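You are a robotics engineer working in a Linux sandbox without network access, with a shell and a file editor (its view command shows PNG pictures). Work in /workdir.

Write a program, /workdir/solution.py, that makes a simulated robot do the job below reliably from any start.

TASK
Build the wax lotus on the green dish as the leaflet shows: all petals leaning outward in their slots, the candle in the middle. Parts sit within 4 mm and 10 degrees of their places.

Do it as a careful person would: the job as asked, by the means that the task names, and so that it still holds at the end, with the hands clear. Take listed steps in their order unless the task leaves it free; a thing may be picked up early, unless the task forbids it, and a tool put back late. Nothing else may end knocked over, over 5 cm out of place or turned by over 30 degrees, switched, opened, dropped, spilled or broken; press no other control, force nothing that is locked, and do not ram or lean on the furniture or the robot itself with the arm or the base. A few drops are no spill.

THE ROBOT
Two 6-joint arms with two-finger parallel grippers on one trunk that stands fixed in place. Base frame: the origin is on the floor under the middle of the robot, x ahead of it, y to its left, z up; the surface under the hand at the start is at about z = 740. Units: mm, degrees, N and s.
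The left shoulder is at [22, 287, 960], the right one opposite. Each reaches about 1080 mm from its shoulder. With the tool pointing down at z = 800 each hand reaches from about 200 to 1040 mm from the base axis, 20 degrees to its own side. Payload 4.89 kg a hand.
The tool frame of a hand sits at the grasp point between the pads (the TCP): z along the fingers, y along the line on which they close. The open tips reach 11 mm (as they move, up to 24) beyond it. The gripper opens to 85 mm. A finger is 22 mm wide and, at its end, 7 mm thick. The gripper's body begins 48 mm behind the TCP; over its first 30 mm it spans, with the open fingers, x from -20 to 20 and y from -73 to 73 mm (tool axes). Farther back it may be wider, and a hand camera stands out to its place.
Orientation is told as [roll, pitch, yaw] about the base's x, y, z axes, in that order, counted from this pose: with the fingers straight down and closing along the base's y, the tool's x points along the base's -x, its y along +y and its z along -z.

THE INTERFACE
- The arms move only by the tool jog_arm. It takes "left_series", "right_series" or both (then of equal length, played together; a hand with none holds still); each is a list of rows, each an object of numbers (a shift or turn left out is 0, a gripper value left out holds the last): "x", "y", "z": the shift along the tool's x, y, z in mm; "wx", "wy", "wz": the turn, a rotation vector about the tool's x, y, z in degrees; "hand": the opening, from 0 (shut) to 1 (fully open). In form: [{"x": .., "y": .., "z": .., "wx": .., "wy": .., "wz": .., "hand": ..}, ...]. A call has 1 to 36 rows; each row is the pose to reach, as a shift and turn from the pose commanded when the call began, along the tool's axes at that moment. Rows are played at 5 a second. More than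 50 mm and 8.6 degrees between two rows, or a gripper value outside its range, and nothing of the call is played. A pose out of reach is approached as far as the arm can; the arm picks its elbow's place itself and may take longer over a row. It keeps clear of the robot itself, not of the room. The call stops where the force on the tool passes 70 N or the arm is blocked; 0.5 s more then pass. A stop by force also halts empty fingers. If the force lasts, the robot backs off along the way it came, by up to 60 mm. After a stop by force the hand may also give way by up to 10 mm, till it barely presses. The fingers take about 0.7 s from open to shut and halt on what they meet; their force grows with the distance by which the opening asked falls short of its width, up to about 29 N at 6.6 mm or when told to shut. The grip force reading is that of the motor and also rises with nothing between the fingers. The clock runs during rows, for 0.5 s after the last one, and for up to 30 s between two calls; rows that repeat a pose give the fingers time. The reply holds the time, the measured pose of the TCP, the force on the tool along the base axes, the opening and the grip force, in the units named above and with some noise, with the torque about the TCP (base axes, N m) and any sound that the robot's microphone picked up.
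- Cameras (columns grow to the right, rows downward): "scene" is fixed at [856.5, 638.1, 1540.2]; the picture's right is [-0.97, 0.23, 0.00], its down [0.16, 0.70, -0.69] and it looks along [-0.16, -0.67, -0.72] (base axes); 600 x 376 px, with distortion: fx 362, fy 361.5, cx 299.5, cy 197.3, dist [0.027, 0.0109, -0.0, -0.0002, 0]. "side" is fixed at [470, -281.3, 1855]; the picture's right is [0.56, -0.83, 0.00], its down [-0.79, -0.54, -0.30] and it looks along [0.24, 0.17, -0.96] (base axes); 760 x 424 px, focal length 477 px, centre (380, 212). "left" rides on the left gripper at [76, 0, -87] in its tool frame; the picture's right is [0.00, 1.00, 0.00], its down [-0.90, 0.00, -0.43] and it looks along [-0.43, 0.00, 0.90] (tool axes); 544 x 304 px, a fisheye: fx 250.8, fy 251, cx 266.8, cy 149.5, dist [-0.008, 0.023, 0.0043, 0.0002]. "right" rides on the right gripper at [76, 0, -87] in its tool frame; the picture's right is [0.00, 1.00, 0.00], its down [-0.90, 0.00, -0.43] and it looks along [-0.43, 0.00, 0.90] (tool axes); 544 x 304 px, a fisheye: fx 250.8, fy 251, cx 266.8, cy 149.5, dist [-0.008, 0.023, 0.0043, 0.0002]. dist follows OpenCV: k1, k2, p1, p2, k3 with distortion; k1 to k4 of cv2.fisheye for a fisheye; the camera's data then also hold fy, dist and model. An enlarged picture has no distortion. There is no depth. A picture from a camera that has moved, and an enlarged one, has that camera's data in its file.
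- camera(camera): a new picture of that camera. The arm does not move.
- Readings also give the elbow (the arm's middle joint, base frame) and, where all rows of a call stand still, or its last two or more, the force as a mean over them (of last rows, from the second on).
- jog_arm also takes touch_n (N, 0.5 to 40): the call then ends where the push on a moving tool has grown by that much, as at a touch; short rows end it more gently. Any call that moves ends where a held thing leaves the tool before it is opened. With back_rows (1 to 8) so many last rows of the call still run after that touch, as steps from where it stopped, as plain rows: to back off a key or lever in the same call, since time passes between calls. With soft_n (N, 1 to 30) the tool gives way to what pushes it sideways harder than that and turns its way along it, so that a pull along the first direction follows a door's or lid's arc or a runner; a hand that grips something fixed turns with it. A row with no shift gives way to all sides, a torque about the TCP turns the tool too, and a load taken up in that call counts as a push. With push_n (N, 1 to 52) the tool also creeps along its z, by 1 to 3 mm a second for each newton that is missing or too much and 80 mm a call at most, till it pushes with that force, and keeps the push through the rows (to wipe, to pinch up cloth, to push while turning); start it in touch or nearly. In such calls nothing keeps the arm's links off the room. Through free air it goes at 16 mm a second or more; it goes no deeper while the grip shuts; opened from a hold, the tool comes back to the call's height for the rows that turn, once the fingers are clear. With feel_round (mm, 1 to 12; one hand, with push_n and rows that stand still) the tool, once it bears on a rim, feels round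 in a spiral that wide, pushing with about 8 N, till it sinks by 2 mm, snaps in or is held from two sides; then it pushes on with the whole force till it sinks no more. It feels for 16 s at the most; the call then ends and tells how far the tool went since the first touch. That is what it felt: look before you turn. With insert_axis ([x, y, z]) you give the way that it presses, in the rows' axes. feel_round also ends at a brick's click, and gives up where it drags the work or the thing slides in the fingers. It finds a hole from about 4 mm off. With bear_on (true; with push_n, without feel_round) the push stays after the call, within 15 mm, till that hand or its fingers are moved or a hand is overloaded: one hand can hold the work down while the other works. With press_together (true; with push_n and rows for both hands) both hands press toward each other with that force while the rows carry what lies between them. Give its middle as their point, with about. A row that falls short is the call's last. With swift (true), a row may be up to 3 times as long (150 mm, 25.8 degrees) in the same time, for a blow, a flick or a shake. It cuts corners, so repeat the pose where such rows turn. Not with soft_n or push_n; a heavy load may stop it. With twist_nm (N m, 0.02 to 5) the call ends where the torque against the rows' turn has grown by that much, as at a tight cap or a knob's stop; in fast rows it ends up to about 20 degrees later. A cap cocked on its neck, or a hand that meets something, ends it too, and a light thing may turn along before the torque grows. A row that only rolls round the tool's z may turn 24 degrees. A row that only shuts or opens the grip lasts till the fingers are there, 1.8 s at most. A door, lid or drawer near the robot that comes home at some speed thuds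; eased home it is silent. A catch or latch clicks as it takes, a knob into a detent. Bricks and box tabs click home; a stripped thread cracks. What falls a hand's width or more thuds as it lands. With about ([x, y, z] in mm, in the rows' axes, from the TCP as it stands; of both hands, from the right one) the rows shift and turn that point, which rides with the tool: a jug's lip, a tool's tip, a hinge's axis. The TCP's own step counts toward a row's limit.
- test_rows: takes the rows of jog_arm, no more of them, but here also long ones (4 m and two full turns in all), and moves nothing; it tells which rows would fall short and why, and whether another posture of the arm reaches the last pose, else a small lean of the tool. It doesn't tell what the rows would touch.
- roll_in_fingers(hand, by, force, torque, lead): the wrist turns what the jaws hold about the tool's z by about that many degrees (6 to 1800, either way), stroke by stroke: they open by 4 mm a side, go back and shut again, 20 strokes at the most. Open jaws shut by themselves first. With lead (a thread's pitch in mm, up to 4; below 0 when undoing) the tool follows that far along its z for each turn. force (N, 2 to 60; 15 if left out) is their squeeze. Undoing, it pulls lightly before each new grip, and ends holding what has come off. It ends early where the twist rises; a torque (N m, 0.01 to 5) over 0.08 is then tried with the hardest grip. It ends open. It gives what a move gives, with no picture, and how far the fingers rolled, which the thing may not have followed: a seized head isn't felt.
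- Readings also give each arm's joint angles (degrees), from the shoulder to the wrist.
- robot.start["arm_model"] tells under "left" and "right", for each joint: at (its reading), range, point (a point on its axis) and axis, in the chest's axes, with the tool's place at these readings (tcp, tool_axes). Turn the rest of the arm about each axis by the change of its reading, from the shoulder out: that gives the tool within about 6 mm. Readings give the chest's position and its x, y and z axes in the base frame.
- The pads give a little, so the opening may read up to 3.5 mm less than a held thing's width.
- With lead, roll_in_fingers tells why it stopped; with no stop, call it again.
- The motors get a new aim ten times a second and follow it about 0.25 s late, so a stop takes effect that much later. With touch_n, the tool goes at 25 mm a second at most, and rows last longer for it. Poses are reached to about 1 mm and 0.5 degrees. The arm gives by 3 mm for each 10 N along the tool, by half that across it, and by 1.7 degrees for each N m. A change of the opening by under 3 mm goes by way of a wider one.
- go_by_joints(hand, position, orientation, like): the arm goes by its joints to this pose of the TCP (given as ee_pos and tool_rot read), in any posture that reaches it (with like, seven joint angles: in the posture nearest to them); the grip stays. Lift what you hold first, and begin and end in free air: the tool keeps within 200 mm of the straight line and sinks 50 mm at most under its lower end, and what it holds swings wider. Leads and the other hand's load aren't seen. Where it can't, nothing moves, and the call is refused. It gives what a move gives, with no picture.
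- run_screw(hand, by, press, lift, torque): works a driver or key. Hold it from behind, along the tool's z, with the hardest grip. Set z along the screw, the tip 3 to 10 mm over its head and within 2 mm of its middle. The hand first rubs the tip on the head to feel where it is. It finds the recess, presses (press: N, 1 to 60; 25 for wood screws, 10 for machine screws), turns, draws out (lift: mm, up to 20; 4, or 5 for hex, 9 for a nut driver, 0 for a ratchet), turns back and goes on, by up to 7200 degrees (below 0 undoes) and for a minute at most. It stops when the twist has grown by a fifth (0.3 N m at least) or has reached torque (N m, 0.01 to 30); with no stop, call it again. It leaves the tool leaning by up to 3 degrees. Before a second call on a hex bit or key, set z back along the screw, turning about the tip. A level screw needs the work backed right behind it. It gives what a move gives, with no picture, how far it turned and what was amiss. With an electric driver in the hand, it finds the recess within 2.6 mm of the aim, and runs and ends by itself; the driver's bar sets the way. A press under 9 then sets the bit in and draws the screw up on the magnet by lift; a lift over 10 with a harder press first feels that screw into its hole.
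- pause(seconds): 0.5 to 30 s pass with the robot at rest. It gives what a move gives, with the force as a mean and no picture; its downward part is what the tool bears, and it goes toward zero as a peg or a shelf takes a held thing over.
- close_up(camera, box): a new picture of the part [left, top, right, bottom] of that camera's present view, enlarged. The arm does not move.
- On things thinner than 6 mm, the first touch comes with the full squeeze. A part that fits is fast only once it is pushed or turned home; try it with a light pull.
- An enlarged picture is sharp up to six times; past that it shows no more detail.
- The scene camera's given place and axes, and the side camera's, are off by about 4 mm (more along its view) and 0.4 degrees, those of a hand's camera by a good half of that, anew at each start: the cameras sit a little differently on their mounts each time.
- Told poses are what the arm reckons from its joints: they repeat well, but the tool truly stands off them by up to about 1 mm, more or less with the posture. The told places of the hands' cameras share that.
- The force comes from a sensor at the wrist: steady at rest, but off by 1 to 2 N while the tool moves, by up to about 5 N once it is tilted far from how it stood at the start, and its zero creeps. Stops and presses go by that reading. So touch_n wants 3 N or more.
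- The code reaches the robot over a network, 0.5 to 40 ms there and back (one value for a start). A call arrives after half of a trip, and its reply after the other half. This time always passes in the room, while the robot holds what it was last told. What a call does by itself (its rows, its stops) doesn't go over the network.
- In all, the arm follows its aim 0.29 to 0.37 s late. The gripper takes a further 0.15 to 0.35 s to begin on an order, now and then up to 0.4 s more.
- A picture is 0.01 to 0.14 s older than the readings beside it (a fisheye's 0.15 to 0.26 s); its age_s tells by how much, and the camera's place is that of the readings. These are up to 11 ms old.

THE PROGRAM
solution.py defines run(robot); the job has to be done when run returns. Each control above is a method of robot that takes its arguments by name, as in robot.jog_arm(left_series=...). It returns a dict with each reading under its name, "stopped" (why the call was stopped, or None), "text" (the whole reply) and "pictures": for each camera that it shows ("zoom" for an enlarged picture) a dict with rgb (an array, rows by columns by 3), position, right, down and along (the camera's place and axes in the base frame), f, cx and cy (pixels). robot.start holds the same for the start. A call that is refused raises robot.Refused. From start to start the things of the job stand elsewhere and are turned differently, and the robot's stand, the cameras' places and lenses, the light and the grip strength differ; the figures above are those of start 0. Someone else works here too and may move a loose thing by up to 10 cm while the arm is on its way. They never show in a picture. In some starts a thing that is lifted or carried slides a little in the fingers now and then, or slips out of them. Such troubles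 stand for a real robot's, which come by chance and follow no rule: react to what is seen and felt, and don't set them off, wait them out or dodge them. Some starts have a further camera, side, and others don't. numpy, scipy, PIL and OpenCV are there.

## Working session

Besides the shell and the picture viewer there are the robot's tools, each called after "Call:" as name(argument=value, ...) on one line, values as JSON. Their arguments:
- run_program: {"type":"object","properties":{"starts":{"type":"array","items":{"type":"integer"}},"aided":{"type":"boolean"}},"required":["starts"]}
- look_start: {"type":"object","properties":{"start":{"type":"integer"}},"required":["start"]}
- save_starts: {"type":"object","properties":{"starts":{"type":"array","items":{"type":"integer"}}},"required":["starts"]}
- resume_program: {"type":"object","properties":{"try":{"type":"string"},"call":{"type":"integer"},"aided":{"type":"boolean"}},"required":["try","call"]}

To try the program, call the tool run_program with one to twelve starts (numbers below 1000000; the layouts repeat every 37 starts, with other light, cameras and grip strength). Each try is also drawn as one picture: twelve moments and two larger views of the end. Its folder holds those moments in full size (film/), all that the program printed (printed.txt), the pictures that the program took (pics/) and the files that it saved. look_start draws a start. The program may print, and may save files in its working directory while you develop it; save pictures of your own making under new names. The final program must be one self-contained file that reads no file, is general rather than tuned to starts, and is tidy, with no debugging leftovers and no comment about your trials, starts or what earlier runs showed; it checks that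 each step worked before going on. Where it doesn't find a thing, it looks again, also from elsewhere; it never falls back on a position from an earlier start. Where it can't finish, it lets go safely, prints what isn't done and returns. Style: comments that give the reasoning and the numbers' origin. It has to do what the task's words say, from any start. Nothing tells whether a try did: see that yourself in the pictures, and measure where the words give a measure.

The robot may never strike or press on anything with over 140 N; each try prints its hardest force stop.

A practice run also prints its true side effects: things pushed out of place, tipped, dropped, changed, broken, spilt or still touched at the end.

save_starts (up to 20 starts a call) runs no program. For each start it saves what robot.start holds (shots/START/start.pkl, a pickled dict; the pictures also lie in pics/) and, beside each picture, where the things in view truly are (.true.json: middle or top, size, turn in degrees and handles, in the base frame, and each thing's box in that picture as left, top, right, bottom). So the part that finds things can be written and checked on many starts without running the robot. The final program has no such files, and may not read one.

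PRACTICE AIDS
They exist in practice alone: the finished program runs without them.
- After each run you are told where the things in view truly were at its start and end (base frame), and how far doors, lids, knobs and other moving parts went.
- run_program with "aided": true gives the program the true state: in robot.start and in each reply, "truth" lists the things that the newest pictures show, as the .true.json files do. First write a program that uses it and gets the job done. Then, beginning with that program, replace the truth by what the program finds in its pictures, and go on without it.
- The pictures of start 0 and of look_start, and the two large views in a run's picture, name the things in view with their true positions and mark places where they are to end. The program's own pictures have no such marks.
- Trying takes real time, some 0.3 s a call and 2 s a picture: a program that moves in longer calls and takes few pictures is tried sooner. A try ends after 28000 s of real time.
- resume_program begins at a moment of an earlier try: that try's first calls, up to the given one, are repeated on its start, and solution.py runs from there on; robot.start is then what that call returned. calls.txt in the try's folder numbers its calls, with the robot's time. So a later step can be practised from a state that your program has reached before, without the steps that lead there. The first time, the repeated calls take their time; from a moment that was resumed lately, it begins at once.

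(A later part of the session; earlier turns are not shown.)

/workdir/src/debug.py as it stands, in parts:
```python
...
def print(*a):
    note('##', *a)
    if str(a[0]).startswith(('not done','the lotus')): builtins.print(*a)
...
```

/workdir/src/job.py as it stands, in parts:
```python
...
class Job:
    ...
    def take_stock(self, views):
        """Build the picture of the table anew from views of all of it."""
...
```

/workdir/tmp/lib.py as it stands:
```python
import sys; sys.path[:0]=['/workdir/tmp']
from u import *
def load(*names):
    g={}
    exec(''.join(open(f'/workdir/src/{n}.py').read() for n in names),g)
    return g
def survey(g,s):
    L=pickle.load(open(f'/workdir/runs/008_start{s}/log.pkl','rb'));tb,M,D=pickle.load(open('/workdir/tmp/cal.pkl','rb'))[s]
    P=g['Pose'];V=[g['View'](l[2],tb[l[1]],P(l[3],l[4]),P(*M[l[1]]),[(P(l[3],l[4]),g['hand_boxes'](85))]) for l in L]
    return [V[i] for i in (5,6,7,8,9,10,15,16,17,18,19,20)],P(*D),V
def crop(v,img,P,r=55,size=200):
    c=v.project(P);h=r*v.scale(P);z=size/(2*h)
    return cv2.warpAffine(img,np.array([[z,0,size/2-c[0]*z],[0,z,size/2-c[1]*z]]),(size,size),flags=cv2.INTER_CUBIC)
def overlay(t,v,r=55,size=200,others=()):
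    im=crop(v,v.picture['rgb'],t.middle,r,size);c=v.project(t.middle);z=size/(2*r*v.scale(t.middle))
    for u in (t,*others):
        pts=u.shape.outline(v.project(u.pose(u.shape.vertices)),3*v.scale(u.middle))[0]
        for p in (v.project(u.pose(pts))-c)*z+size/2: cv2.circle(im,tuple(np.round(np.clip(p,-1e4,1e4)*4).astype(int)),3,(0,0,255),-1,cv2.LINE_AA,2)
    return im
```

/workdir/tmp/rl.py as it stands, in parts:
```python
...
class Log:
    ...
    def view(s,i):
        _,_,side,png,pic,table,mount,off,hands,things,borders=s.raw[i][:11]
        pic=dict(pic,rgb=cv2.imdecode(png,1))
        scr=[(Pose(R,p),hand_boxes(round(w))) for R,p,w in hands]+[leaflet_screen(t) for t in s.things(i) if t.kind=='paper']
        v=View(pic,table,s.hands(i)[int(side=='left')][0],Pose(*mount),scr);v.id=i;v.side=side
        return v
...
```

```bash
cd /workdir && cat src/find.py
```

```text
# ---------------------------------------------------------------- finding things in pictures
def kind_of(colour):
    return 'white' if colour == 'lit' else colour


class Thing:
    """Something on the table. colour names the test for its material; slot tells where it has been built in."""

    def __init__(self, colour, pose, shape=None):
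        self.kind, self.colour, self.pose, self.shape = kind_of(colour), colour, pose, shape or SHAPES[kind_of(colour)]
        self.views, self.quality, self.slot, self.moves = [], 1., None, 0

    def at(self, pose):
        """A copy at another pose."""
        other = copy.copy(self)
        other.pose = pose
        return other

    def in_any_light(self):
        """A copy with the looser colour test that white wax needs where it does not lie flat."""
        other = copy.copy(self)
        other.colour = 'pale' if self.kind == 'white' else self.kind
        return other

    @property
    def middle(self):
        return self.pose(self.shape.middle)

    @property
    def cloud(self):
        return self.pose(self.shape.cloud)

    @property
    def lowest(self):
        return self.pose(self.shape.vertices)[:, 2].min()

    def on_table(self):
        """Its pose, raised if the fit has let it sink into the table."""
        return self.pose.shifted(UP * max(0, TABLE - self.lowest))

    def mask(self, view, margin_mm):
        mask = self.shape.silhouette(view.project(self.pose(self.shape.vertices)), view.size)[0]
        return cv2.dilate(mask, np.ones((2 * round(margin_mm * view.scale(self.middle)) + 1,) * 2)) > 0

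    def shown(self, view):
        """The part of it that a view shows, from 0 to 1."""
        return view.shows(self.pose(self.shape.few)).mean()


def part_score(step, inside, outside):
    """A part's outline: a step in colour above the grain, its material inside and preferably none outside."""
    return np.sqrt(np.maximum(np.linalg.norm(step, axis=-1) - 0.03, 0)) * (0.15 + inside) * (1.1 - outside)


def outline_edges(view, thing, pose, reach_mm, pace_mm):
    """The shown outline points of a thing, where each was found in the picture, the normals, the scores."""
    scale = view.scale(pose(thing.shape.middle))
    points, normals = thing.shape.outline(view.project(pose(thing.shape.vertices)), pace_mm * scale)
    shown = view.shows(pose(points), 3)
    points, normals = points[shown], normals[shown]
    pixels = view.project(pose(points))
    if not len(points):
        return points, pixels, normals, np.zeros(0)
    offsets, scores = find_edges(view, thing.colour, pixels, normals, max(1.5, reach_mm * scale), part_score)
    return points, pixels + normals * offsets[:, None], normals, scores


def fit(thing, views, reaches, spread=(8, 8, 8, 20, 20, 20), axes=np.eye(3), pivot=None, pace=3.):
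    """A copy of the thing, moved until its outline lies on the edges in the views.

    spread tells how far it may be off, in mm along and degrees about the axes, which meet in the pivot.
    Three more values tell how far the last view may be off, if the other arm took it."""
    frame = Pose(axes, thing.middle if pivot is None else pivot)
    spread, local = np.array(spread, float), frame.inv() @ thing.pose

    def moved(x):
        if len(x) > 6:
            views[-1].pose = views[-1].mounted.shifted(x[6:])
        return frame @ Pose(turn(x[3:6]), x[:3]) @ local

    def misses(x):
        pose = moved(x)
        return np.concatenate([((view.project(pose(points)) - pixels) * normals).sum(1) / view.scale(frame.p)
                               for view, (points, pixels, normals) in zip(views, edges)])

    x = 0 * spread
    for reach in reaches:
        edges = [outline_edges(view, thing, moved(x), reach, pace / view.scale(frame.p) ** 0.7) for view in views]
        edges = [[values[scores > 0.03] for values in found] for *found, scores in edges]     # the rest is grain
        x = solve(misses, spread, reach / 2, x)
    fitted = thing.at(moved(x))
    fitted.views, fitted.quality = views, agreement(fitted, views)
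    return fitted


def agreement(thing, views):
    """From 0 to 1: how much of the shown outline lies on edges, and how much of the inside has the right colour."""
    rim, face = [np.zeros(1)], [np.zeros(1)]
    for view in views:
        points, pixels, _, scores = outline_edges(view, thing, thing.pose, 2., 2.)
        off = np.linalg.norm(view.project(thing.pose(points)) - pixels, axis=1)
        rim.append(ramp(scores, 0.02, 0.1) / (1 + (off / (0.6 + 0.5 * view.scale(thing.middle))) ** 4))
        few = thing.pose(thing.shape.few)
        colour = view.sample(cv2.dilate(view.share(thing.colour), np.ones((3, 3))), view.project(few)[None])[0]
        face.append(colour[view.shows(few)])
    return np.concatenate(rim).mean() * math.sqrt(np.concatenate(face).mean())


# The way up, in a part's own frame, when it is left to itself: a petal lies on its tab's end and its tip.
RESTING = {'red': rot_x(42.4) @ UP, 'pink': rot_x(62) @ UP, 'white': rot_x(79.5) @ UP, 'candle': UP}


def guesses(colour, view, blob, distance, count):
    """Poses of a part that could explain a blob (a mask) which lies this far from the camera, best first.

    The picture is resampled square to the blob's ray, 1.5 mm a cell. A pose scores for each bit of outline
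    on the colour's border, and loses for outline off it and for inside points off the colour."""
    shape, ray = SHAPES[kind_of(colour)], unit(view.rays(np.argwhere(blob).mean(0)[::-1]))
    across = unit(cross(view.pose.R[:, 1], ray))
    frame = Pose(np.c_[across, cross(ray, across), ray], view.pose.p + ray * distance)
    grid = frame(plan_grid((0, 0), 135, 135, 1.5, 0))
    pixels = view.project(grid)
    mask = np.uint8(view.sample(view.share(colour), pixels) > 0.5)
    depth = 1.5 * sum(cv2.distanceTransform(m, cv2.DIST_L2, 3) for m in (mask, 1 - mask))
    layers = np.float32([np.exp(-((depth - 1.4) / 2.5) ** 2) - np.where(mask, 0.3, 0.5), np.where(mask, 0.1, -0.8)])
    layers[:, ~view.shows(grid)] = 0
    spots = np.argwhere(cv2.dilate(view.sample(np.uint8(blob), pixels), np.ones((3, 3)))[40:-40:2, 40:-40:2]) * 2
    if not len(spots):
        return []
    turns, stencils = shape.stencils
    scores = stencils @ np.stack([layers[:, v:v + 81, u:u + 81].ravel() for v, u in spots], 1)
    ups = np.array(turns).transpose(0, 2, 1) @ frame.R[2]
    resting = np.nonzero(ups @ RESTING[kind_of(colour)] > 0.95)[0]  # the usual lie always gets its turn
    poses = []
    for k in [*resting[np.argsort(-scores.max(1)[resting])[:6]], *np.argsort(-scores.max(1))[:600]]:
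        R, middle = frame.R @ turns[k], grid[tuple(spots[scores[k].argmax()] + 40)]
        if all(np.linalg.norm(middle - other(shape.middle)) > 12 or np.trace(R.T @ other.R) < 2.7 for other in poses):
            poses.append(Pose(R, middle - R @ shape.middle))        # a trace of 2.7 is a turn of 32 degrees
            if len(poses) == count:
                break
    return poses


def seat(thing, view, views):
    """Slide a guess along its ray, to the height over the table at which the views see most of its colour."""
    few, ray = thing.pose(thing.shape.few), unit(thing.middle - view.pose.p)
    heights = np.arange(0, 76, 3.)
    shifts = (TABLE + heights - thing.lowest)[:, None] / ray[2] * ray
    seen = sum(each.sample(each.share(thing.colour), each.project(few + shifts[:, None])).mean(1) for each in views)
    return thing.at(thing.pose.shifted(shifts[np.argmax(seen - heights / 1000)]))


def best_views(thing, views, count=3):
    """A few views that show a thing well and from different sides; the newest are preferred."""
    ray = lambda view: unit(thing.middle - view.pose.p)
    rated = {view: thing.shown(view) - ray(view)[2] + min(view.scale(thing.middle), 3) / 6
             for view in views if thing.shown(view) > 0.55 and ray(view)[2] < -0.45}
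    chosen = []
    while rated and len(chosen) < count:
        chosen.append(max(rated, key=lambda v: rated[v] + min([40] + [angle(ray(v), ray(c)) for c in chosen]) / 50))
        del rated[chosen[-1]]
    return chosen


def likelihood(thing):
    """A fit's quality, with a bonus for the usual lie and a charge for sinking into the table."""
    usual = thing.pose.R[2] @ RESTING[thing.kind] > 0.97
    return thing.quality + 0.07 * usual - 0.03 * max(0, TABLE - 1.5 - thing.lowest)


def settled(thing):
    """A part in its usual lie on the bare table has only its place and heading free; so fitted, it is more exact."""
    up = thing.pose.R @ RESTING[thing.kind]
    if angle(up, UP) > 9 or abs(thing.lowest - TABLE) > 3.5:
        return thing
    pivot = Pose(p=thing.middle)
    flat = thing.at(pivot @ Pose(turn(unit(cross(up, UP) + 1e-9) * angle(up, UP))) @ pivot.inv() @ thing.pose)
    flat = flat.at(flat.pose.shifted(UP * (TABLE - flat.lowest)))
    flat = fit(flat, thing.views, (2.5, 1.5, 1), (5, 5, 0.3, 0.01, 0.01, 3))
    return flat if flat.quality > thing.quality - 0.05 else thing


def right_way_up(candle):
    """The candle's ends look alike but for the 10 mm of wick, which shows as fine detail beyond one of them."""
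    def wick(thing):
        points = thing.pose(plan_grid((0, 0), 2, 2, 1, 0).reshape(-1, 1, 3) + UP * (CANDLE_HEIGHT + np.c_[5:10]))
        total = 0.
        for view in thing.views:
            bright, scale = view.colours()[..., 1], view.scale(thing.middle)
            detail = abs(blur(bright, 0.4 * scale) - blur(bright, 1.5 * scale))
            total += view.sample(detail, view.project(points)).mean()
        return total

    ways = candle, candle.at(candle.pose @ Pose(rot_x(180), UP * CANDLE_HEIGHT))
    return max(ways, key=wick if abs(candle.pose.R[2, 2]) < 0.5 else lambda way: way.pose.R[2, 2])


def identify(colour, view, blob, views):
    """The part that explains a blob best in all views, or None."""
    distance = np.linalg.norm(view.meet(np.argwhere(blob)[::7, ::-1]).mean(0) - view.pose.p)
    trials = []
    for pose in guesses(colour, view, blob, distance, 12):
        thing = seat(Thing(colour, pose), view, views)
        chosen = trials[0].views if trials and np.linalg.norm(trials[0].middle - thing.middle) < 25 else \
            best_views(thing, views)
        if chosen:
            trials.append(fit(thing, chosen, (5, 3.5, 2), pace=4.))
    trials = [fit(t, t.views, (2.5, 1.5, 1)) for t in sorted(trials, key=likelihood)[-3:]]
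    best = max((t for t in trials if t.lowest > TABLE - 5), key=likelihood, default=None)
    return best and settled(right_way_up(best) if colour == 'candle' else best)


def mosaic(views, image, grid):
    """The median, on a grid of points, of image(view) over the views that show each point."""
    stack = [np.where(view.shows(grid, 4), view.sample(image(view), view.project(grid)), np.inf) for view in views]
    stack = np.sort(stack, 0)
    middle = np.take_along_axis(stack, np.maximum(np.isfinite(stack).sum(0) - 1, 0)[None] // 2, 0)[0]
    return np.float32(np.where(np.isfinite(middle), middle, 0))


def find_rectangle(plan, grid, size, yaws, open_end=False):
    """Where a filled rectangle stands out most on a plan: its score from 0 to 1, and its pose on the table.

    With open_end, what lies beyond its far side does not count."""
    pace = grid[0, 1, 0] - grid[0, 0, 0]
    half = math.ceil((math.hypot(*size) / 2 + 15) / pace)
    padded = cv2.copyMakeBorder(plan, *[half] * 4, cv2.BORDER_CONSTANT)
    best = (0., None)
    for yaw in yaws:
        local = plan_grid((0, 0), half * pace, half * pace, pace, 0) @ rot_z(yaw)
        out = (abs(local[..., :2]) - np.array(size) / 2).max(-1)
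        inner, outer = (-20 < out) & (out < 0), (0 < out) & (out < 12) & ~(open_end & (local[..., 0] > size[0] / 2))
        pattern = np.float32(inner / inner.sum() - outer / outer.sum())
        _, score, _, (u, v) = cv2.minMaxLoc(cv2.matchTemplate(padded, pattern, cv2.TM_CCORR))
        if score > best[0]:
            best = (score, Pose(rot_z(yaw), [*grid[v, u, :2], TABLE]))
    return best


# The racks that the petals came in: the board's size, and the x and y of its slotted posts.
RACKS = (((249, 198), (-99.5, -4.5, 90.5), (-75, 0, 75)), ((129, 192), (-40, 40), (-72, 0, 72)),
         ((50, 272), (0,), (-111.2, -55.6, 0, 55.6, 111.2)))
BOARD, POST = 12., 24.
LEVEL = (5, 5, 0.01, 0.01, 0.01, 3)                     # the spread of a thing that stands flat on the table


@functools.lru_cache(maxsize=None)
def rack_shape(size, xs, ys):
    posts = [block(5.6, 9.5, BOARD, POST, pose=Pose(p=[x, y, 0])) for x in xs for y in ys]
    return Shape(3.5, block(size[0] / 2, size[1] / 2, 0, BOARD, 0.8), *posts)


def fit_rack(rack, views):
    """The rack, fitted to the views that show a good deal of it; None if there are none."""
    views = [view for view in views if rack.shown(view) > 0.3]
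    return fit(rack, views, (5, 3, 1.5), LEVEL, pace=5.) if views else None


def find_racks(views, grid):
    wood, racks = mosaic(views, lambda view: view.share('wood'), grid), []
    for size, xs, ys in RACKS:
        score, pose = find_rectangle(wood, grid, size, range(-90, 90, 2))
        if score > 0.45:
            rack = Thing('wood', pose, rack_shape(size, xs, ys))
            rack.pose = (fit_rack(rack, views) or rack).pose
            racks.append(rack)
            wood[(abs(rack.pose.inv()(grid)[..., :2]) < np.array(size) / 2 + 5).all(-1)] = 0
    return racks


def find_leaflet(views, grid):
    """The leaflet is a card of 422 by 315 mm that leans back by 26 degrees; seen from above, it hides a wedge."""
    paper = lambda view: sum(view.share(kind) for kind in ('white', 'red', 'pink', 'green')).clip(0, 1)
    score, pose = find_rectangle(mosaic(views, paper, grid), grid, (60, 422), range(-30, 31), open_end=True)
    if score < 0.25:
        return None
    wedge = hull([[x - 32, y, z] for y in (-213, 213) for x, z in ((0, 0), (138, 284), (145, 284), (145, 0))])
    return Thing('paper', pose, Shape(8., wedge))


def leaflet_screen(leaflet):
    return leaflet.pose @ Pose(rot_y(26), [-30, 0, 0]), (np.array([[0, 0, 160.]]), np.array([[3, 216, 163.]]))


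def find_borders(views, grid):
    """The table's four borders (near, far, right, left): each is the first long dark or tinted line from its middle.

    The foot of a wall shows as a dark line too, so all but the near one are kept off like walls."""
    bright = mosaic(views, lambda view: view.colours()[..., 1] * (1 - view.share('wood')), grid)
    borders = []
    for axis, least in ((0, 300), (1, 450)):
        places = grid[0, :, 0] if axis == 0 else grid[:, 0, 1]
        lines = bright if axis == 0 else bright.T
        lines = lines[len(lines) // 8:-len(lines) // 8]
        for way in (-1, 1):
            drop = np.median(np.roll(lines, 3 * way, 1) - lines, 0)
            off = way * (places - places.mean())
            found = (off > least) & (drop > 0.1)
            borders.append(places.mean() + way * off[found].min(initial=off.max()))
    return borders


def inside(borders, points):
    """How far points lie inside the table's borders."""
    x, y = points[..., 0], points[..., 1]
    return np.minimum.reduce([x - borders[0], borders[1] - x, y - borders[2], borders[3] - y])


COUNTS = {'red': 8, 'pink': 6, 'white': 5, 'candle': 1}
GOOD = 0.55                                             # a right fit rates 0.65 to 0.95, a wrong one below 0.5


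def blobs(colour, view, things, borders):
    """Patches of a part's colour on the table that no known thing explains: (how well it shows, place, mask)."""
    scale = view.scale(view.lift(view.centre, TABLE))
    mask = view.share(colour) > 0.5
    for thing in things:
        if thing.kind == kind_of(colour) or (thing.kind, colour) == ('red', 'pink'):
            mask &= ~thing.mask(view, 2.5)
        elif thing.kind == 'paper' and colour != 'lit':
            mask &= ~thing.mask(view, 6)
    if colour == 'lit':                                 # keeps what leans on the leaflet's stand, but not the card
        mask[mask] = view.shows(view.meet(np.argwhere(mask)[:, ::-1]), 0)
    size = max(2, round(2.5 * scale))
    labels = cv2.connectedComponents(cv2.morphologyEx(np.uint8(mask), cv2.MORPH_OPEN, np.ones((size, size))))[1]
    found = []
    for k in np.nonzero(np.bincount(labels.ravel())[1:] > 60 * scale ** 2)[0] + 1:
        points = view.meet(np.argwhere(labels == k)[::7, ::-1])
        middle, shown = points.mean(0), view.shows(points, 4).mean()
        area = 7 * len(points) * shown / view.scale(middle) ** 2
        if area > 170 and inside(borders, middle) > 28:
            whole = view.shows(middle + (points - middle) * 1.25, 4).mean()
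            found.append((whole - unit(middle - view.pose.p)[2] / 2, middle, labels == k))
    return found


def discover(views, things, borders):
    """Add the parts that the views show to things. Returns the places of patches that stayed unexplained."""
    puzzles = []
    for colour in (*COUNTS, 'lit'):
        tried, least = [], GOOD + 0.11 * (colour == 'lit')
        fresh = lambda view, middle: not any(view is v and np.linalg.norm(middle - m) < 8 for v, m in tried) and \
            sum(np.linalg.norm(middle - m) < 20 for _, m in tried) < 3
        # The last test takes gaps between things for wax too: it needs a better fit, and a petal has to be missing.
        while colour != 'lit' or sum(thing.kind == 'white' for thing in things) < COUNTS['white']:
            patches = [(*blob, view) for view in views for blob in blobs(colour, view, things, borders)]
            done = []
            for _, middle, blob, view in sorted(patches, key=lambda patch: -patch[0]):
                if fresh(view, middle) and all(np.linalg.norm(middle - other) > 75 for other in done):
                    thing = identify(colour, view, blob, views)
                    if thing and thing.quality > least and not any(overlap(thing, other) for other in things):
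                        things.append(Thing(colour, thing.on_table()))
                    else:
                        tried.append((view, middle))
                    done.append(middle)
            if not done:
                puzzles += [(kind_of(colour), middle) for _, middle, _, _ in patches]
                break
    return puzzles


def overlap(a, b):
    """Whether two fits claim the same part."""
    if a.kind != b.kind or np.linalg.norm(a.middle - b.middle) > 60:
        return False
    return (cKDTree(b.cloud).query(a.pose(a.shape.few))[0] < 3).mean() > 0.5
```

```bash
cd /workdir && cat src/cam.py && sed -n 1,200p tmp/rl.py && awk '$1>=695 && $1<=725' runs/022_start33/log.txt | cut -c1-170
```

```text
# ---------------------------------------------------------------- pictures
TABLE = 740.
# The hand camera in the tool frame: its axes are the picture's right, its down and the line of view.
CAMERA = Pose(np.array([[0, 1., 0], [-0.9023, 0, -0.4311], [-0.4311, 0, 0.9023]]).T, [76., 0, -87.])


def ramp(x, low, high):
    """0 at low, 1 at high."""
    return np.clip((x - low) / (high - low), 0, 1)


def blur(image, sigma):
    return cv2.GaussianBlur(image, (0, 0), sigma)


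class View:
    """An enlarged (hence undistorted) picture with the place that it was taken from.

    Colours are taken relative to the table's, which takes out exposure and colour cast.
    screens are the things that may stand in the way, each as a pose and the boxes around it."""

    def __init__(self, picture, table, tool, mount, screens):
        self.picture, self.table, self.screens = picture, table, screens
        # The place told with a picture stands up to 2 mm off the told tool pose, and it is the tool that must fit.
        self.told = tool @ CAMERA
        self.pose = self.mounted = self.told @ mount
        self.f, self.centre = picture['f'], np.array([picture['cx'], picture['cy']])
        self.size = np.array(picture['rgb'].shape[1::-1])
        self.maps, self.depths, self.flower = {}, None, []

    def colours(self, sigma=0.7):
        if sigma not in self.maps:
            self.maps[sigma] = blur(self.picture['rgb'].astype(np.float32), sigma) / np.float32(self.table)
        return self.maps[sigma]

    def share(self, kind):
        """Per pixel, from 0 to 1: how much it looks like this material (red and blue are logs of R/G and B/G)."""
        if kind not in self.maps:
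            r, bright, b = cv2.split(np.log(self.colours(1.2 if kind == 'bluish' else 0.7) + 0.03))
            red, blue = r - bright, b - bright
            tests = {'red': lambda: (ramp(red, 0.36, 0.52), ramp(blue, -0.2, -0.05)),
                     'pink': lambda: (ramp(red, 0.08, 0.2), ramp(red, 0.6, 0.48), ramp(blue, -0.1, -0.02)),
                     'green': lambda: (ramp(red, -0.06, -0.16), ramp(blue, 0.15, 0.05)),
                     'wood': lambda: (ramp(red, 0.05, 0.13), ramp(blue, -0.07, -0.17), ramp(red + blue / 3, 0, 0.05)),
                     'candle': lambda: (ramp(blue, -0.15, -0.35), ramp(red, -0.05, 0), ramp(red + blue / 3, 0.05, 0)),
                     'bluish': lambda: (ramp(self.pallor(red, blue, bright), 0.012, 0.036), ramp(red, -0.07, -0.03),
                                        ramp(red, 0.12, 0.07), ramp(bright, -0.65, -0.45)),
                     # Lit from the side, white wax has the table's colour; it then stands out on all else only.
                     'pale': lambda: (np.maximum(self.share('bluish'), 0.6), ramp(red, -0.08, -0.04),
                                      ramp(red, 0.2, 0.13), ramp(blue, -0.24, -0.16), ramp(bright, -1.3, -0.9)),
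                     'white': lambda: (np.maximum(self.share('bluish'), self.pale_on_flower()),),
                     'lit': lambda: (np.maximum(self.share('white'), self.pale_in_shade(bright)),)}
            self.maps[kind] = np.minimum.reduce(tests[kind]())
        return self.maps[kind]

    def pale_on_flower(self):
        """What is pale 4 mm or more inside the flower's outline cannot be the table."""
        if not self.flower:
            return np.float32(0)
        outline = np.uint8(np.any([thing.mask(self, 0) for thing in self.flower], 0))
        size = 2 * round(4 * self.scale(self.flower[0].middle)) + 1
        return cv2.erode(outline, np.ones((size, size))) * ramp(self.share('pale'), 0, 0.6)

    def pale_in_shade(self, bright):
        """A white petal that leans is still lighter than its own shadow, and too narrow to hold a 50 mm disc."""
        size = 2 * round(25 * self.scale(self.lift(self.centre, TABLE)) * 136 / self.size[0]) + 1
        small = cv2.resize(bright, (136, 136), interpolation=cv2.INTER_AREA)
        shade = cv2.morphologyEx(small, cv2.MORPH_OPEN, cv2.getStructuringElement(cv2.MORPH_ELLIPSE, (size, size)))
        return ramp(bright - cv2.resize(shade, tuple(self.size)), 0.08, 0.2) * ramp(self.share('pale'), 0, 0.6)

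    def pallor(self, red, blue, bright):
        """White wax and paper are 0.045 bluer than the table next to them, whose own tint drifts as much."""
        small = [cv2.resize(image, (68, 68), interpolation=cv2.INTER_AREA) for image in (red, blue, bright)]
        grey = (abs(small[0]) < 0.06) & (abs(small[1]) < 0.07) & (small[2] > -0.5)
        sigma, plain = min(12, 4 * self.scale(self.lift(self.centre, TABLE)) + 1), grey
        for _ in range(4):
            tint = blur(plain * small[1], sigma) / (blur(np.float32(plain), sigma) + 0.02)
            plain = grey & (abs(small[1] - tint + 0.008) < 0.018)
        return blue - cv2.resize(tint, tuple(self.size))

    def project(self, points):
        local = (points - self.pose.p) @ self.pose.R
        return local[..., :2] / np.maximum(local[..., 2:], 1.) * self.f + self.centre

    def rays(self, pixels):
        flat = (np.asarray(pixels, float) - self.centre) / self.f
        return np.concatenate([flat, np.ones_like(flat[..., :1])], -1) @ self.pose.R.T

    def lift(self, pixels, height):
        """Where the rays of these pixels meet a level plane."""
        rays = self.rays(pixels)
        return self.pose.p + rays * (height - self.pose.p[2]) / np.minimum(rays[..., 2:], -0.01)

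    def meet(self, pixels):
        """Where the rays of these pixels meet a part that lies on the table or on the things behind it."""
        depths = (self.lift(pixels, TABLE + 15) - self.pose.p) @ self.pose.R[:, 2]
        if self.depths is not None:
            depths = np.minimum(depths, self.depths[tuple(np.int32(pixels / self.cell).T)] - 4)
        return self.pose.p + self.rays(pixels) * depths[:, None]

    def scale(self, point):
        """Pixels per mm at a point."""
        return self.f / max((point - self.pose.p) @ self.pose.R[:, 2], 1.)

    def holds(self, pixels, margin=2):
        return ((pixels >= margin) & (pixels < self.size - 1 - margin)).all(-1)

    def behind(self, things):
        """From now on these things hide what lies behind them; their nearest point counts in each 3 mm cell."""
        points = np.concatenate([thing.cloud for thing in things] + [np.zeros((0, 3))])
        points = points[self.holds(self.project(points))]
        self.flower = [thing for thing in things if (thing.slot is not None or thing.kind == 'green')
                       and self.holds(self.project(thing.cloud)).any()]
        self.maps = {key: image for key, image in self.maps.items() if key not in ('white', 'lit')}
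        depths = (points - self.pose.p) @ self.pose.R[:, 2]
        self.cell = 3 * self.f / max(80., np.median(np.r_[depths, 200]))
        self.depths = np.full(np.int32(self.size / self.cell) + 1, np.inf)
        np.minimum.at(self.depths, tuple(np.int32(self.project(points) / self.cell).T), depths)
        return self

    def shows(self, points, margin=2):
        """Which points are in the picture and not behind a screen or a thing."""
        pixels = self.project(points)
        seen = self.holds(pixels, margin)
        if self.depths is not None:
            nearest = self.depths[tuple(np.int32(pixels[seen] / self.cell).T)]
            seen[seen] = (points[seen] - self.pose.p) @ self.pose.R[:, 2] < nearest + 3
        for pose, (middles, halves) in self.screens:
            back = pose.inv()
            eye = back(self.pose.p)
            ways = np.float32(1 / (back(points[seen]) - eye + 1e-6)).T
            outside = (abs(eye - middles) > halves).any(1)      # leaves out the camera's own box
            mid = np.float32(middles - eye)[outside, :, None] * ways
            half = np.float32(halves)[outside, :, None] * abs(ways)
            enter, leave = (mid - half).max(1), (mid + half).min(1)
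            seen[seen] = ~((enter < leave) & (leave > 0) & (enter < 0.99)).any(0)
        return seen

    def sample(self, image, pixels):
        return cv2.remap(image, np.ascontiguousarray(pixels, np.float32), None, cv2.INTER_LINEAR,
                         borderMode=cv2.BORDER_REPLICATE)


def viewpoint(point, yaw, slant, distance, above=8.):
    """The tool pose whose camera sees a point from this far, slant degrees off the vertical.

    The point comes to lie `above` degrees over the picture's centre, clear of the fingers."""
    R = rot_z(yaw) @ rot_y(25.5 - above - slant) @ DOWN
    ray = rot_z(yaw) @ rot_y(-slant) @ -UP
    return Pose(R, point - ray * distance - R @ CAMERA.p)


def find_edges(view, kind, pixels, normals, reach, score):
    """Search along each normal for the best edge. Returns its offset in pixels and its score.

    score rates each edge by the colour step across it and the material's share on its two sides."""
    pace = max(0.5, reach / 12)
    steps = np.arange(-math.ceil(reach / pace) - 5, math.ceil(reach / pace) + 6) * pace
    line = pixels[:, None] + normals[:, None] * steps[:, None]
    colours, share = view.sample(view.colours(), line), view.sample(view.share(kind), line)
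    step = colours[:, 2:-6] - colours[:, 6:-2]
    size = np.linalg.norm(step, axis=-1)
    peak = (size[:, 1:-1] >= size[:, :-2]) & (size[:, 1:-1] > size[:, 2:])
    rating, offsets = peak * score(step[:, 1:-1], share[:, :-10], share[:, 10:]), steps[5:-5]
    rows, best = np.arange(len(pixels)), np.argmax(rating * (1 - 0.4 * (offsets / reach) ** 2), 1)
    a, b, c = (size[rows, best + k] for k in range(3))
    fine = np.clip(0.5 * (a - c) / np.minimum(a - 2 * b + c, -1e-6), -0.5, 0.5)
    return offsets[best] + fine * pace, rating[rows, best]


def solve(misses, spread, noise, start=None, rounds=4):
    """Robust least squares: misses(x) is good to `noise`, and x is expected within `spread` of zero."""
    x = np.zeros(len(spread)) if start is None else start
    for k in range(rounds):
        miss = misses(x)
        if k == 0:
            slope = np.stack([(misses(x + step) - miss) / 0.01 for step in 0.01 * np.eye(len(x))], 1)
        weighted = slope.T / (noise ** 2 + miss ** 2)
        x = x - np.linalg.solve(weighted @ slope + np.diag(spread ** -2.), weighted @ miss + x / spread ** 2)
    return x
# run-log loader:  L=Log('014_start0'); L.view(id); L.fits ; CLI: python tmp/rl.py RUN id id ...  (draws last fit that used each view)
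from world import *
class Log:
    def __init__(s,run):
        s.raw={};s.fits=[];s.run=run
        with open(f'/workdir/runs/{run}/log.pkl','rb') as f:
            while True:
                try: e=pickle.load(f)
                except EOFError: break
                if e[0]=='view': s.raw[e[1]]=e
                elif e[0]=='fit': s.fits.append(e)
    def things(s,i):
        out=[]
        for k,R,p,slot,n in s.raw[i][9]:
            t=thing(k,R,p,n);t.slot=slot;out.append(t)
        return out
    def hands(s,i): return [(Pose(R,p),w) for R,p,w in s.raw[i][8]]
    def view(s,i):
        _,_,side,png,pic,table,mount,off,hands,things,borders=s.raw[i][:11]
        pic=dict(pic,rgb=cv2.imdecode(png,1))
        scr=[(Pose(R,p),hand_boxes(round(w))) for R,p,w in hands]+[leaflet_screen(t) for t in s.things(i) if t.kind=='paper']
        v=View(pic,table,s.hands(i)[int(side=='left')][0],Pose(*mount),scr);v.id=i;v.side=side
        return v
    def fit_of(s,i):
        fs=[f for f in s.fits if i in f[7]]
        return fs[0] if fs else None
    def job(s,i):
        job=new_job(int(s.run.split('start')[1]));job.things=s.things(i);job.borders=s.raw[i][10]
        job.dish=job.things[0];job.leaflet=next((t for t in job.things if t.kind=='paper'),None)
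        job.rack_places={r.shape:r.pose.p for r in job.racks()}
        return job
def draw(v,ts,r=55,size=300,img=None,cols=((0,0,255),(255,160,0),(0,255,0))):
    t=ts[0];im=crop(v,v.picture['rgb'] if img is None else img,t.middle,r,size);c=v.project(t.middle);z=size/(2*r*v.scale(t.middle))
    if im.ndim==2: im=np.dstack([np.uint8(im*255)]*3)
    for u,col in zip(ts,cols):
        pts=u.shape.outline(v.project(u.pose(u.shape.vertices)),2.5*v.scale(u.middle))[0]
        sh=v.shows(u.pose(pts))
        for p,k in zip((v.project(u.pose(pts))-c)*z+size/2,sh): cv2.circle(im,tuple(np.round(np.clip(p,-1e4,1e4)*4).astype(int)),4 if k else 1,col,-1,cv2.LINE_AA,2)
    return im
if __name__=='__main__':
    import os
    ims=[];labs=[]
    for a in sys.argv[1:]:
        if 'start' in a: L=Log(a);continue
        i=int(a);v=L.view(i);f=L.fit_of(i)
        if f and not os.environ.get('RAW'):
            v.pose=Pose(v.pose.R,f[8][f[7].index(i)])
            ims.append(draw(v,[Thing(f[2],Pose(*f[4])),Thing(f[2],Pose(*f[5]))][:int(os.environ.get('N',2))],r=int(os.environ.get('R',55)),size=int(os.environ.get('S',320))));labs.append(f'{i} {f[1]} {f[6]:.2f}')
        else:
            S=int(os.environ.get('S',320));ims.append(cv2.resize(v.picture['rgb'],(S,S*v.size[1]//v.size[0]),interpolation=cv2.INTER_AREA));labs.append(str(i))
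    grid(ims,int(os.environ.get('C',4)),'/workdir/tmp/o.png',labels=labs)
   696  1046 c336 found pink q 0.95 views [108, 109] moved [0.1 0.8 0.3] [0.2 0.1 0.1] up [-0.  -8.8  4.7] low -0.53
   696  1046 c336 settled 0.94 [-0.  -8.8  4.7] -0.29
   696  1047 c336 pick pink [409.8  96.9 748.3] left edges cost 1.72 tilt 22.00 theta 40.00
   704  1054 c339 closed edges 0.47 43.60 44.00 [1.3 0.1 1. ]
   708  1061 c342 held pink q 0.83 views [110] moved [0.5 0.1 0.2] [-0.4 -0.7 -0.4] up [ 0.1 -8.9  4.6] low 114.65
   708  1061 c342 slot 4 1.40
   713  1068 c344 flower 122 173 0.67 [0.5 0.1 0.1]
   718  1148 c347 dish [ 0.7 -0.  -0.4] 185 293
   718  1148 c347 held pink q 0.77 views [112] moved [-0.3  0.5 -0.3] [0.4 0.3 0. ] up [-0.   0.1 10. ] low 57.79
   718  1148 c347 aim [-0.1  1.9 25.2] [0.7 0.3 0.4]
   723  1156 c350 down 0.00 0.00 10.48 0.00 [0.5 1.2 3.5]
   723  1158 c351 dish [ 0.5 -0.3  0.1] 179 362
   723  1158 c351 held pink q 0.76 views [113] moved [ 0.1  0.9 -0.3] [ 0.6 -0.1  0. ] up [ 0.   0.1 10. ] low 21.78
   723  1158 c351 in [ -0.1   1.3 -11.2] [ 0.7 -0.2  0.1]
```

```bash
cd /workdir && cat src/shapes.py src/dish.py
```

```text
# ---------------------------------------------------------------- the things' shapes
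# All sizes were measured in close pictures. A petal's frame: the origin is under its tab,
# x runs across the blade, y the way that it leans and z up the tab.
# Per kind of blade: half width, length of the spine, the spine's lean at the foot, its bend up to the tip.
BLADES = {'red': (25., 69.3, 48.3, 20.), 'pink': (22., 61.8, 32.5, 6.8), 'white': (16., 50.3, 19.5, -11.)}
CANDLE_RADIUS, CANDLE_HEIGHT = 11., 86.


def hull(vertices, pose=Pose()):
    """A convex piece: its vertices, and its triangles wound anticlockwise from outside."""
    vertices = pose(vertices)
    solid = ConvexHull(vertices)
    faces = solid.simplices.copy()
    a, b, c = (vertices[faces[:, k]] for k in range(3))
    inward = (np.cross(b - a, c - a) * solid.equations[:, :3]).sum(1) < 0
    faces[inward] = faces[inward, ::-1]
    return vertices, faces


def block(a, b, low, high, bevel=0., pose=Pose()):
    return hull([[sx * (a - bevel * (k != 0)), sy * (b - bevel * (k != 1)), z + sz * bevel * (k != 2)]
                 for sx in (1, -1) for sy in (1, -1) for z, sz in ((low, 1), (high, -1))
                 for k in range(3 if bevel else 1)], pose)


def lathe(*profile):
    return hull([rot_z(bearing) @ [radius, 0, z] for radius, z in profile for bearing in range(0, 360, 12)])


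def blade_surface(kind, s, u):
    """Points in the middle of a blade, at s (0 foot, 1 tip) and u (-1 to 1 across), and the spine's normal.

    The spine is an arc, the half width a power of a sine, and the blade is cupped by 0.31 of that."""
    width, length, lean, bend = BLADES[kind]
    s, u = np.broadcast_arrays(np.asarray(s, float), u)
    chord, slope = np.radians(lean + bend * s / 2), np.radians(lean + bend * s)
    along = length * s * np.sinc(bend * s / 360)
    normal = np.stack([0 * s, -np.cos(slope), np.sin(slope)], -1)
    end = np.where(s < 0.5, 5.1, 0.9)
    half = end + (width - end) * abs(np.sin(np.pi * s)) ** 0.82
    spine = np.stack([half * u, 0.6 + along * np.sin(chord), 17.7 + along * np.cos(chord)], -1)
    return spine + (0.31 * half * u * u)[..., None] * normal, normal


def blade(kind):
    s = np.array([0, .07, .14, .22, .3, .38, .46, .54, .62, .7, .78, .85, .91, .96, 1])
    middle, normal = blade_surface(kind, s[:, None], np.linspace(-1, 1, 7))
    rings = np.concatenate([middle + normal, (middle - normal)[:, ::-1]], 1)        # 2 mm thick
    index = np.arange(rings.size // 3).reshape(len(s), 14)
    after = np.roll(index, -1, 1)
    quads = np.concatenate([np.stack([index[:-1], after[:-1], after[1:], index[1:]], -1).reshape(-1, 4),
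                            [[j, 13 - j, 12 - j, j + 1] for j in range(6)],
                            [index[-1, [j, j + 1, 12 - j, 13 - j]] for j in range(6)]])
    return rings.reshape(-1, 3), np.concatenate([quads[:, [0, 1, 2]], quads[:, [0, 2, 3]]])


class Shape:
    """A triangle mesh, joined from closed pieces, with a cloud of points on it that lie about `pace` apart."""

    def __init__(self, pace, *pieces):
        self.vertices = np.concatenate([v for v, _ in pieces])
        firsts = np.cumsum([0] + [len(v) for v, _ in pieces])
        self.faces = np.concatenate([f + first for (_, f), first in zip(pieces, firsts)])
        sides = np.sort(self.faces[:, [0, 1, 1, 2, 2, 0]].reshape(-1, 2), 1)
        order = np.lexsort(sides.T)
        self.edges, self.beside = sides[order[::2]], order.reshape(-1, 2) // 3
        corners = self.vertices[self.faces]
        normals = np.cross(corners[:, 1] - corners[:, 0], corners[:, 2] - corners[:, 0])
        normals /= np.linalg.norm(normals, axis=1)[:, None] + 1e-9
        creases = self.edges[np.prod(normals[self.beside], 1).sum(1) < 0.8]
        points = [np.linspace(a, b, int(2 * np.linalg.norm(a - b) / pace) + 2) for a, b in self.vertices[creases]]
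        for triangle in corners:
            n = int(1.5 * np.ptp(triangle, axis=0).max() / pace) + 2
            i, j = np.triu_indices(n + 1)
            points.append(np.c_[i, j - i, n - j] / n @ triangle)
        points = np.concatenate(points)                 # the creases come first, so thinning keeps them
        self.cloud = points[np.unique(np.round(points / pace), axis=0, return_index=True)[1]]
        self.middle = self.cloud.mean(0)
        self.few = self.cloud[::max(1, len(self.cloud) // 70)]

    def silhouette(self, flat, size):
        """The mask of the shape in a picture of this size, from the vertices' places in it, and the near faces."""
        a, b, c = (flat[self.faces[:, k]] for k in range(3))
        front = (b - a)[:, 0] * (c - a)[:, 1] < (b - a)[:, 1] * (c - a)[:, 0]
        mask = np.zeros(tuple(size[::-1]), np.uint8)
        for triangle in np.int32(np.clip(flat, -3e4, 3e4) * 16)[self.faces[front]]:
            cv2.fillConvexPoly(mask, triangle, 1, cv2.LINE_8, 4)
        return mask, front

    def outline(self, flat, pace):
        """About every `pace` along the silhouette's border: a point of the shape, and the outward normal."""
        low, zoom = flat.min(0), 280 / np.ptp(flat, axis=0).max()
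        mask, front = self.silhouette((flat - low) * zoom + 10, (300, 300))
        edges = self.edges[front[self.beside[:, 0]] != front[self.beside[:, 1]]]
        runs = flat[edges[:, 1]] - flat[edges[:, 0]]
        lengths = np.linalg.norm(runs, axis=1) + 1e-9
        ends = np.cumsum(lengths)
        marks = np.arange(pace / 2, ends[-1], pace)
        k = np.searchsorted(ends, marks)
        t = ((ends[k] - marks) / lengths[k])[:, None]
        spots, normals = flat[edges[k, 1]] - t * runs[k], runs[k, ::-1] * [1, -1] / lengths[k, None]
        # Of the folds, only those with the shape on just one side belong to the border.
        left, right = (mask[tuple(np.int32((spots - low) * zoom + 10.5 + d * normals).T[::-1])] for d in (-2, 2))
        points = self.vertices[edges[k, 1]] * (1 - t) + self.vertices[edges[k, 0]] * t
        return points[left != right], (normals * np.where(left, 1, -1)[:, None])[left != right]

    def stencils(self):
        """4200 turns of the shape, some 15 degrees apart, and a matrix that rates them all on a Patch."""
        turns, rows, cells = [], [], []
        for k in range(140):                            # a golden-angle spiral of lines of view
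            base = rot_y(math.degrees(math.acos(1 - (2 * k + 1) / 140))) @ rot_z(137.508 * k)
            flat = ((self.vertices - self.middle) @ base.T)[:, :2]
            border = ((self.outline(flat, 3.5)[0] - self.middle) @ base.T)[:, :2]
            inner = np.argwhere(self.silhouette(flat + 60, (121, 121))[0][::5, ::5])[:, ::-1] * 5 - 60.
            layer = np.r_[np.zeros(len(border), int), np.ones(len(inner), int)]
            for spin in range(0, 360, 12):
                at = np.int32(np.r_[border, inner] @ rot_z(spin)[:2, :2].T / 1.5 + 40.5)
                rows.append(np.full(len(at), len(turns)))
                cells.append((layer * 81 + at[:, 1]) * 81 + at[:, 0])
                turns.append(rot_z(spin) @ base)
        rows, cells = np.concatenate(rows), np.concatenate(cells)
        return turns, csr_matrix((np.ones(len(rows), np.float32), (rows, cells)), (len(turns), 2 * 81 * 81))


SHAPES = {kind: Shape(2.2, block(6, 2.4, 0, 14, 0.5), block(7.5, 3.4, 12.6, 22, 0.9), blade(kind)) for kind in BLADES}
SHAPES['candle'] = Shape(3., lathe((CANDLE_RADIUS, 0), (CANDLE_RADIUS, CANDLE_HEIGHT - 1.5),
                                   (CANDLE_RADIUS / 2, CANDLE_HEIGHT + 1.5)))


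# ---------------------------------------------------------------- the dish
# Measured in close pictures. Per ring of slots: radius, height of the rims, first slot's bearing, count.
RINGS = {'red': (55., 25., 22.5, 8), 'pink': (39., 33., 30., 6), 'white': (24.5, 41., 0., 5)}
SLOT_OUT, SLOT_IN = (9.5, 5.6), (7.5, 3.55)         # half width and half depth of a slot's rim
SOCKET_OUT, SOCKET_IN, SOCKET_TOP = 15.55, 11.2, 47.5
DISH_RADIUS = 81.6


def slots_of(kind):
    """Each slot's mouth in the dish's frame, with y pointing outward."""
    radius, height, first, count = RINGS[kind]
    return [Pose(rot_z(first + 360 * k / count - 90)) @ Pose(p=[0, radius, height]) for k in range(count)]


def rim_samples():
    """Points on the edges of all rims, each with the level direction that leads off the rim."""
    points, outward = [], []
    for mouth in (slot for kind in RINGS for slot in slots_of(kind)):
        for (a, b), way in ((SLOT_OUT, 1), (SLOT_IN, -1)):
            for side in (1, -1):
                points += [mouth([t * a, side * b, 0]) for t in (-.7, -.25, .25, .7)]
                points += [mouth([side * a, t * b, 0]) for t in (-.45, .45)]
                outward += [mouth.R[:, 1] * side * way] * 4 + [mouth.R[:, 0] * side * way] * 2
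    for radius, way in ((SOCKET_OUT, 1), (SOCKET_IN, -1)):
        for bearing in range(0, 360, 12):
            points.append(rot_z(bearing) @ [radius, 0, SOCKET_TOP])
            outward.append(rot_z(bearing) @ [way, 0, 0])
    return np.array(points), np.array(outward)


RIM_POINTS, RIM_OUTWARD = rim_samples()


def rim_score(step, inside, outside):
    """A rim's top is lit, and beside it lies a darker, green wall."""
    return np.maximum(step[..., 1], 0) * outside


def rim_edges(view, dish, reach_mm):
    """The rim samples found in a view: their index, where they were found, and the edge's normal."""
    points, outward = dish(RIM_POINTS), RIM_OUTWARD @ dish.R.T
    pixels = view.project(points)
    along = view.project(points + np.cross(outward, UP) * 0.1) - pixels
    normals = along[:, ::-1] * [1, -1] / np.linalg.norm(along, axis=1)[:, None]
    normals *= np.sign(((view.project(points + outward * 0.1) - pixels) * normals).sum(1))[:, None]
    offsets, scores = find_edges(view, 'green', pixels, normals, max(2., reach_mm * view.scale(dish.p)), rim_score)
    found = np.nonzero((scores > 0.025) & view.shows(points, 4))[0]
    return found, (pixels + normals * offsets[:, None])[found], normals[found]


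def plan_grid(middle, half_x, half_y, pace, height):
    """Points of a level grid; rows run along y and columns along x."""
    x, y = np.meshgrid(np.arange(-half_x, half_x + .1, pace), np.arange(-half_y, half_y + .1, pace))
    return np.stack([x + middle[0], y + middle[1], 0 * x + height], -1)


def search_dish(view, near, reach=30, petals=()):
    """The dish's pose to about 1 mm, by trying all turns of its pattern on plan views.

    petals are those that stand in it, with their poses in its own frame."""
    shade = np.log(view.colours()[..., 1] + 0.1)
    detail = np.tanh(6 * (shade - blur(shade, 2 * view.scale(near)))) * view.share('green')
    # A layer is an image, points of about one height, and their weights: 1 mm onto a rim is light, 1 mm off it dark.
    rings = [RIM_POINTS[:, 2] == height for height in np.unique(RIM_POINTS[:, 2])]
    layers = [(detail, np.r_[(RIM_POINTS - RIM_OUTWARD)[ring], (RIM_POINTS + RIM_OUTWARD)[ring]],
               np.repeat([1, -1], ring.sum())) for ring in rings]
    for kind in {petal.kind for petal in petals} & set(RINGS):
        points = np.concatenate([petal.pose(petal.shape.few) for petal in petals if petal.kind == kind])
        layers.append((view.share(kind), points, 0.3))
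    half = int(max(np.hypot(*points[:, :2].T).max() for _, points, _ in layers)) + 2
    grid = plan_grid(near, half + reach, half + reach, 1, TABLE)
    plans = [view.sample(image, view.project(grid + UP * points[:, 2].mean())) for image, points, _ in layers]
    best = (-np.inf, None)
    for yaw in np.arange(-180, 180, 1.5):
        total = 0
        for plan, (_, points, weights) in zip(plans, layers):
            pattern, at = np.zeros((2 * half + 1,) * 2, np.float32), np.int32(points @ rot_z(yaw).T + half + 0.5)
            np.add.at(pattern, (at[:, 1], at[:, 0]), weights)
            total = total + cv2.matchTemplate(plan, pattern, cv2.TM_CCORR)
        _, score, _, (u, v) = cv2.minMaxLoc(total)
        if score > best[0]:
            best = (score, Pose(rot_z(yaw), [near[0] + u - reach, near[1] + v - reach, TABLE]))
    return best[1]


def fit_dish(views, dish, reaches, spread=(30, 30, 0.7, 20), calibrate=False):
    """Refine the level dish's pose; with calibrate, the mount of the camera that took the views as well.

    spread tells how far the pose may be off in x, y, z and yaw.
    Returns the pose, the mount, and how many rim samples agree with them and how many are shown."""
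    def unpack(x):
        pose = Pose(rot_z(x[3]) @ dish.R, np.r_[dish.p[:2], TABLE] + x[:3])
        if not calibrate:
            return pose, None
        mount = Pose(turn(x[7:10]), x[4:7])
        for view, slack in zip(views, x[10:].reshape(-1, 3)):
            view.pose = (view.told @ mount).shifted(slack)
        return pose, mount

    def misses(x):
        pose = unpack(x)[0]
        return np.concatenate([((view.project(pose(RIM_POINTS[found])) - pixels) * normals).sum(1) / view.scale(pose.p)
                               for view, (found, pixels, normals) in zip(views, edges)])

    # A mount is off by some 2 mm and 0.25 degrees, and each posture of the arm by some 0.4 mm.
    spread = np.array(list(spread) + ([2.2] * 3 + [0.25] * 3 + [0.4] * 3 * len(views) if calibrate else []))
    x = 0 * spread
    for reach in reaches:
        edges = [rim_edges(view, unpack(x)[0], reach) for view in views]
        x = solve(misses, spread, reach / 2.5, x)
    pose, mount = unpack(x)
    return pose, mount, (abs(misses(x)) < 0.3).sum(), sum(view.shows(pose(RIM_POINTS), 4).sum() for view in views)


def green_spot(view):
    """The middle of the largest green patch at the dish's height, or None."""
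    labels = cv2.connectedComponents(np.uint8(view.share('green') > 0.7))[1]
    best = (5000., None)                            # the dish covers 20000 square mm, its prints 4000 at most
    for k in np.nonzero(np.bincount(labels.ravel())[1:] > 200)[0] + 1:
        points = view.lift(np.argwhere(labels == k)[:, ::-1], TABLE + 15)
        area = len(points) / view.scale(points.mean(0)) ** 2
        if area > best[0]:
            outline = cv2.convexHull(points[:, :2].astype(np.float32))
            best = (area, np.array([*cv2.minEnclosingCircle(outline)[0], TABLE]))
    return best[1]
```

```bash
cd /workdir && cat tmp/world.py | head -40; cat > tmp/mem.py <<'EOF'
from rl import *
import resource, time
mb = lambda: resource.getrusage(resource.RUSAGE_SELF).ru_maxrss // 1024
L = Log('022_start33'); print('log', mb(), len(L.raw))
sizes = {i: cv2.imdecode(L.raw[i][3], 1).shape for i in L.raw}
import collections; print(collections.Counter(sizes.values()))
for i in L.raw:
    if L.raw[i][2] and i < 23: print(i, L.raw[i][2], sizes[i], end='; ')
ids = [5,6,7,8,9,10,16,17,18,19,20,21]
job = L.job(22); views = [L.view(i) for i in ids]
job.things = [job.dish]; job.leaflet = None
t=time.time(); job.take_stock(views); print('stock', mb(), time.time()-t)
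EOF
python tmp/mem.py
```

```text
from lib import *
import time,types
g=load('head','kin','hand','cam','shapes','dish','find','plan','job');g['note']=g['snap']=lambda *a:None;globals().update(g)
np.set_printoptions(suppress=True,linewidth=220,precision=1)
def rack_of(n): return [s for r in RACKS for s in [rack_shape(*r)] if len(s.vertices)==n][0]
WEDGE=Shape(8.,hull([[x-32,y,z] for y in (-213,213) for x,z in ((0,0),(138,284),(145,284),(145,0))]));DS=dish_shape()
def thing(k,R,p,n): return Thing(k,Pose(R,p),WEDGE if k=='paper' else rack_of(n) if k=='wood' else DS if k=='green' else None)
def new_job(s):
    job=Job(types.SimpleNamespace(Refused=KeyError,start=pickle.load(open(f'/workdir/shots/{s%20}/start.pkl','rb'))))
    for h in job.hands: h.pose=h.aim=h.home
    job.rack_places={r.shape:r.pose.p for r in job.racks()}
    return job
def world(s):
    B,D,T=pickle.load(open('/workdir/tmp/worlds.pkl','rb'))[s];job=new_job(s)
    job.borders=B;job.dish=Thing('green',Pose(D[0],[*D[1][:2],740]),DS);job.things=[job.dish]+[thing(k,R,p,n) for k,R,p,q,n in T]
    for t in job.things:
        if t.kind=='candle' and t.pose.R[2,2]<0: t.pose=t.pose@Pose(rot_x(180),UP*87)
        if t.kind in COUNTS: t.pose=t.on_table()
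    job.rack_places={r.shape:r.pose.p for r in job.racks()}
    return job
log 168 252
Counter({(544, 544, 3): 252})
0 right (544, 544, 3); 1 right (544, 544, 3); 2 right (544, 544, 3); 3 right (544, 544, 3); 4 right (544, 544, 3); 5 right (544, 544, 3); 6 right (544, 544, 3); 7 right (544, 544, 3); 8 right (544, 544, 3); 9 right (544, 544, 3); 10 right (544, 544, 3); 11 left (544, 544, 3); 12 left (544, 544, 3); 13 left (544, 544, 3); 14 left (544, 544, 3); 15 left (544, 544, 3); 16 left (544, 544, 3); 17 left (544, 544, 3); 18 left (544, 544, 3); 19 left (544, 544, 3); 20 left (544, 544, 3); 21 left (544, 544, 3); 22 left (544, 544, 3); found {'red': 8, 'pink': 6, 'white': 5, 'candle': 1}
stock 504 26.076913118362427
```

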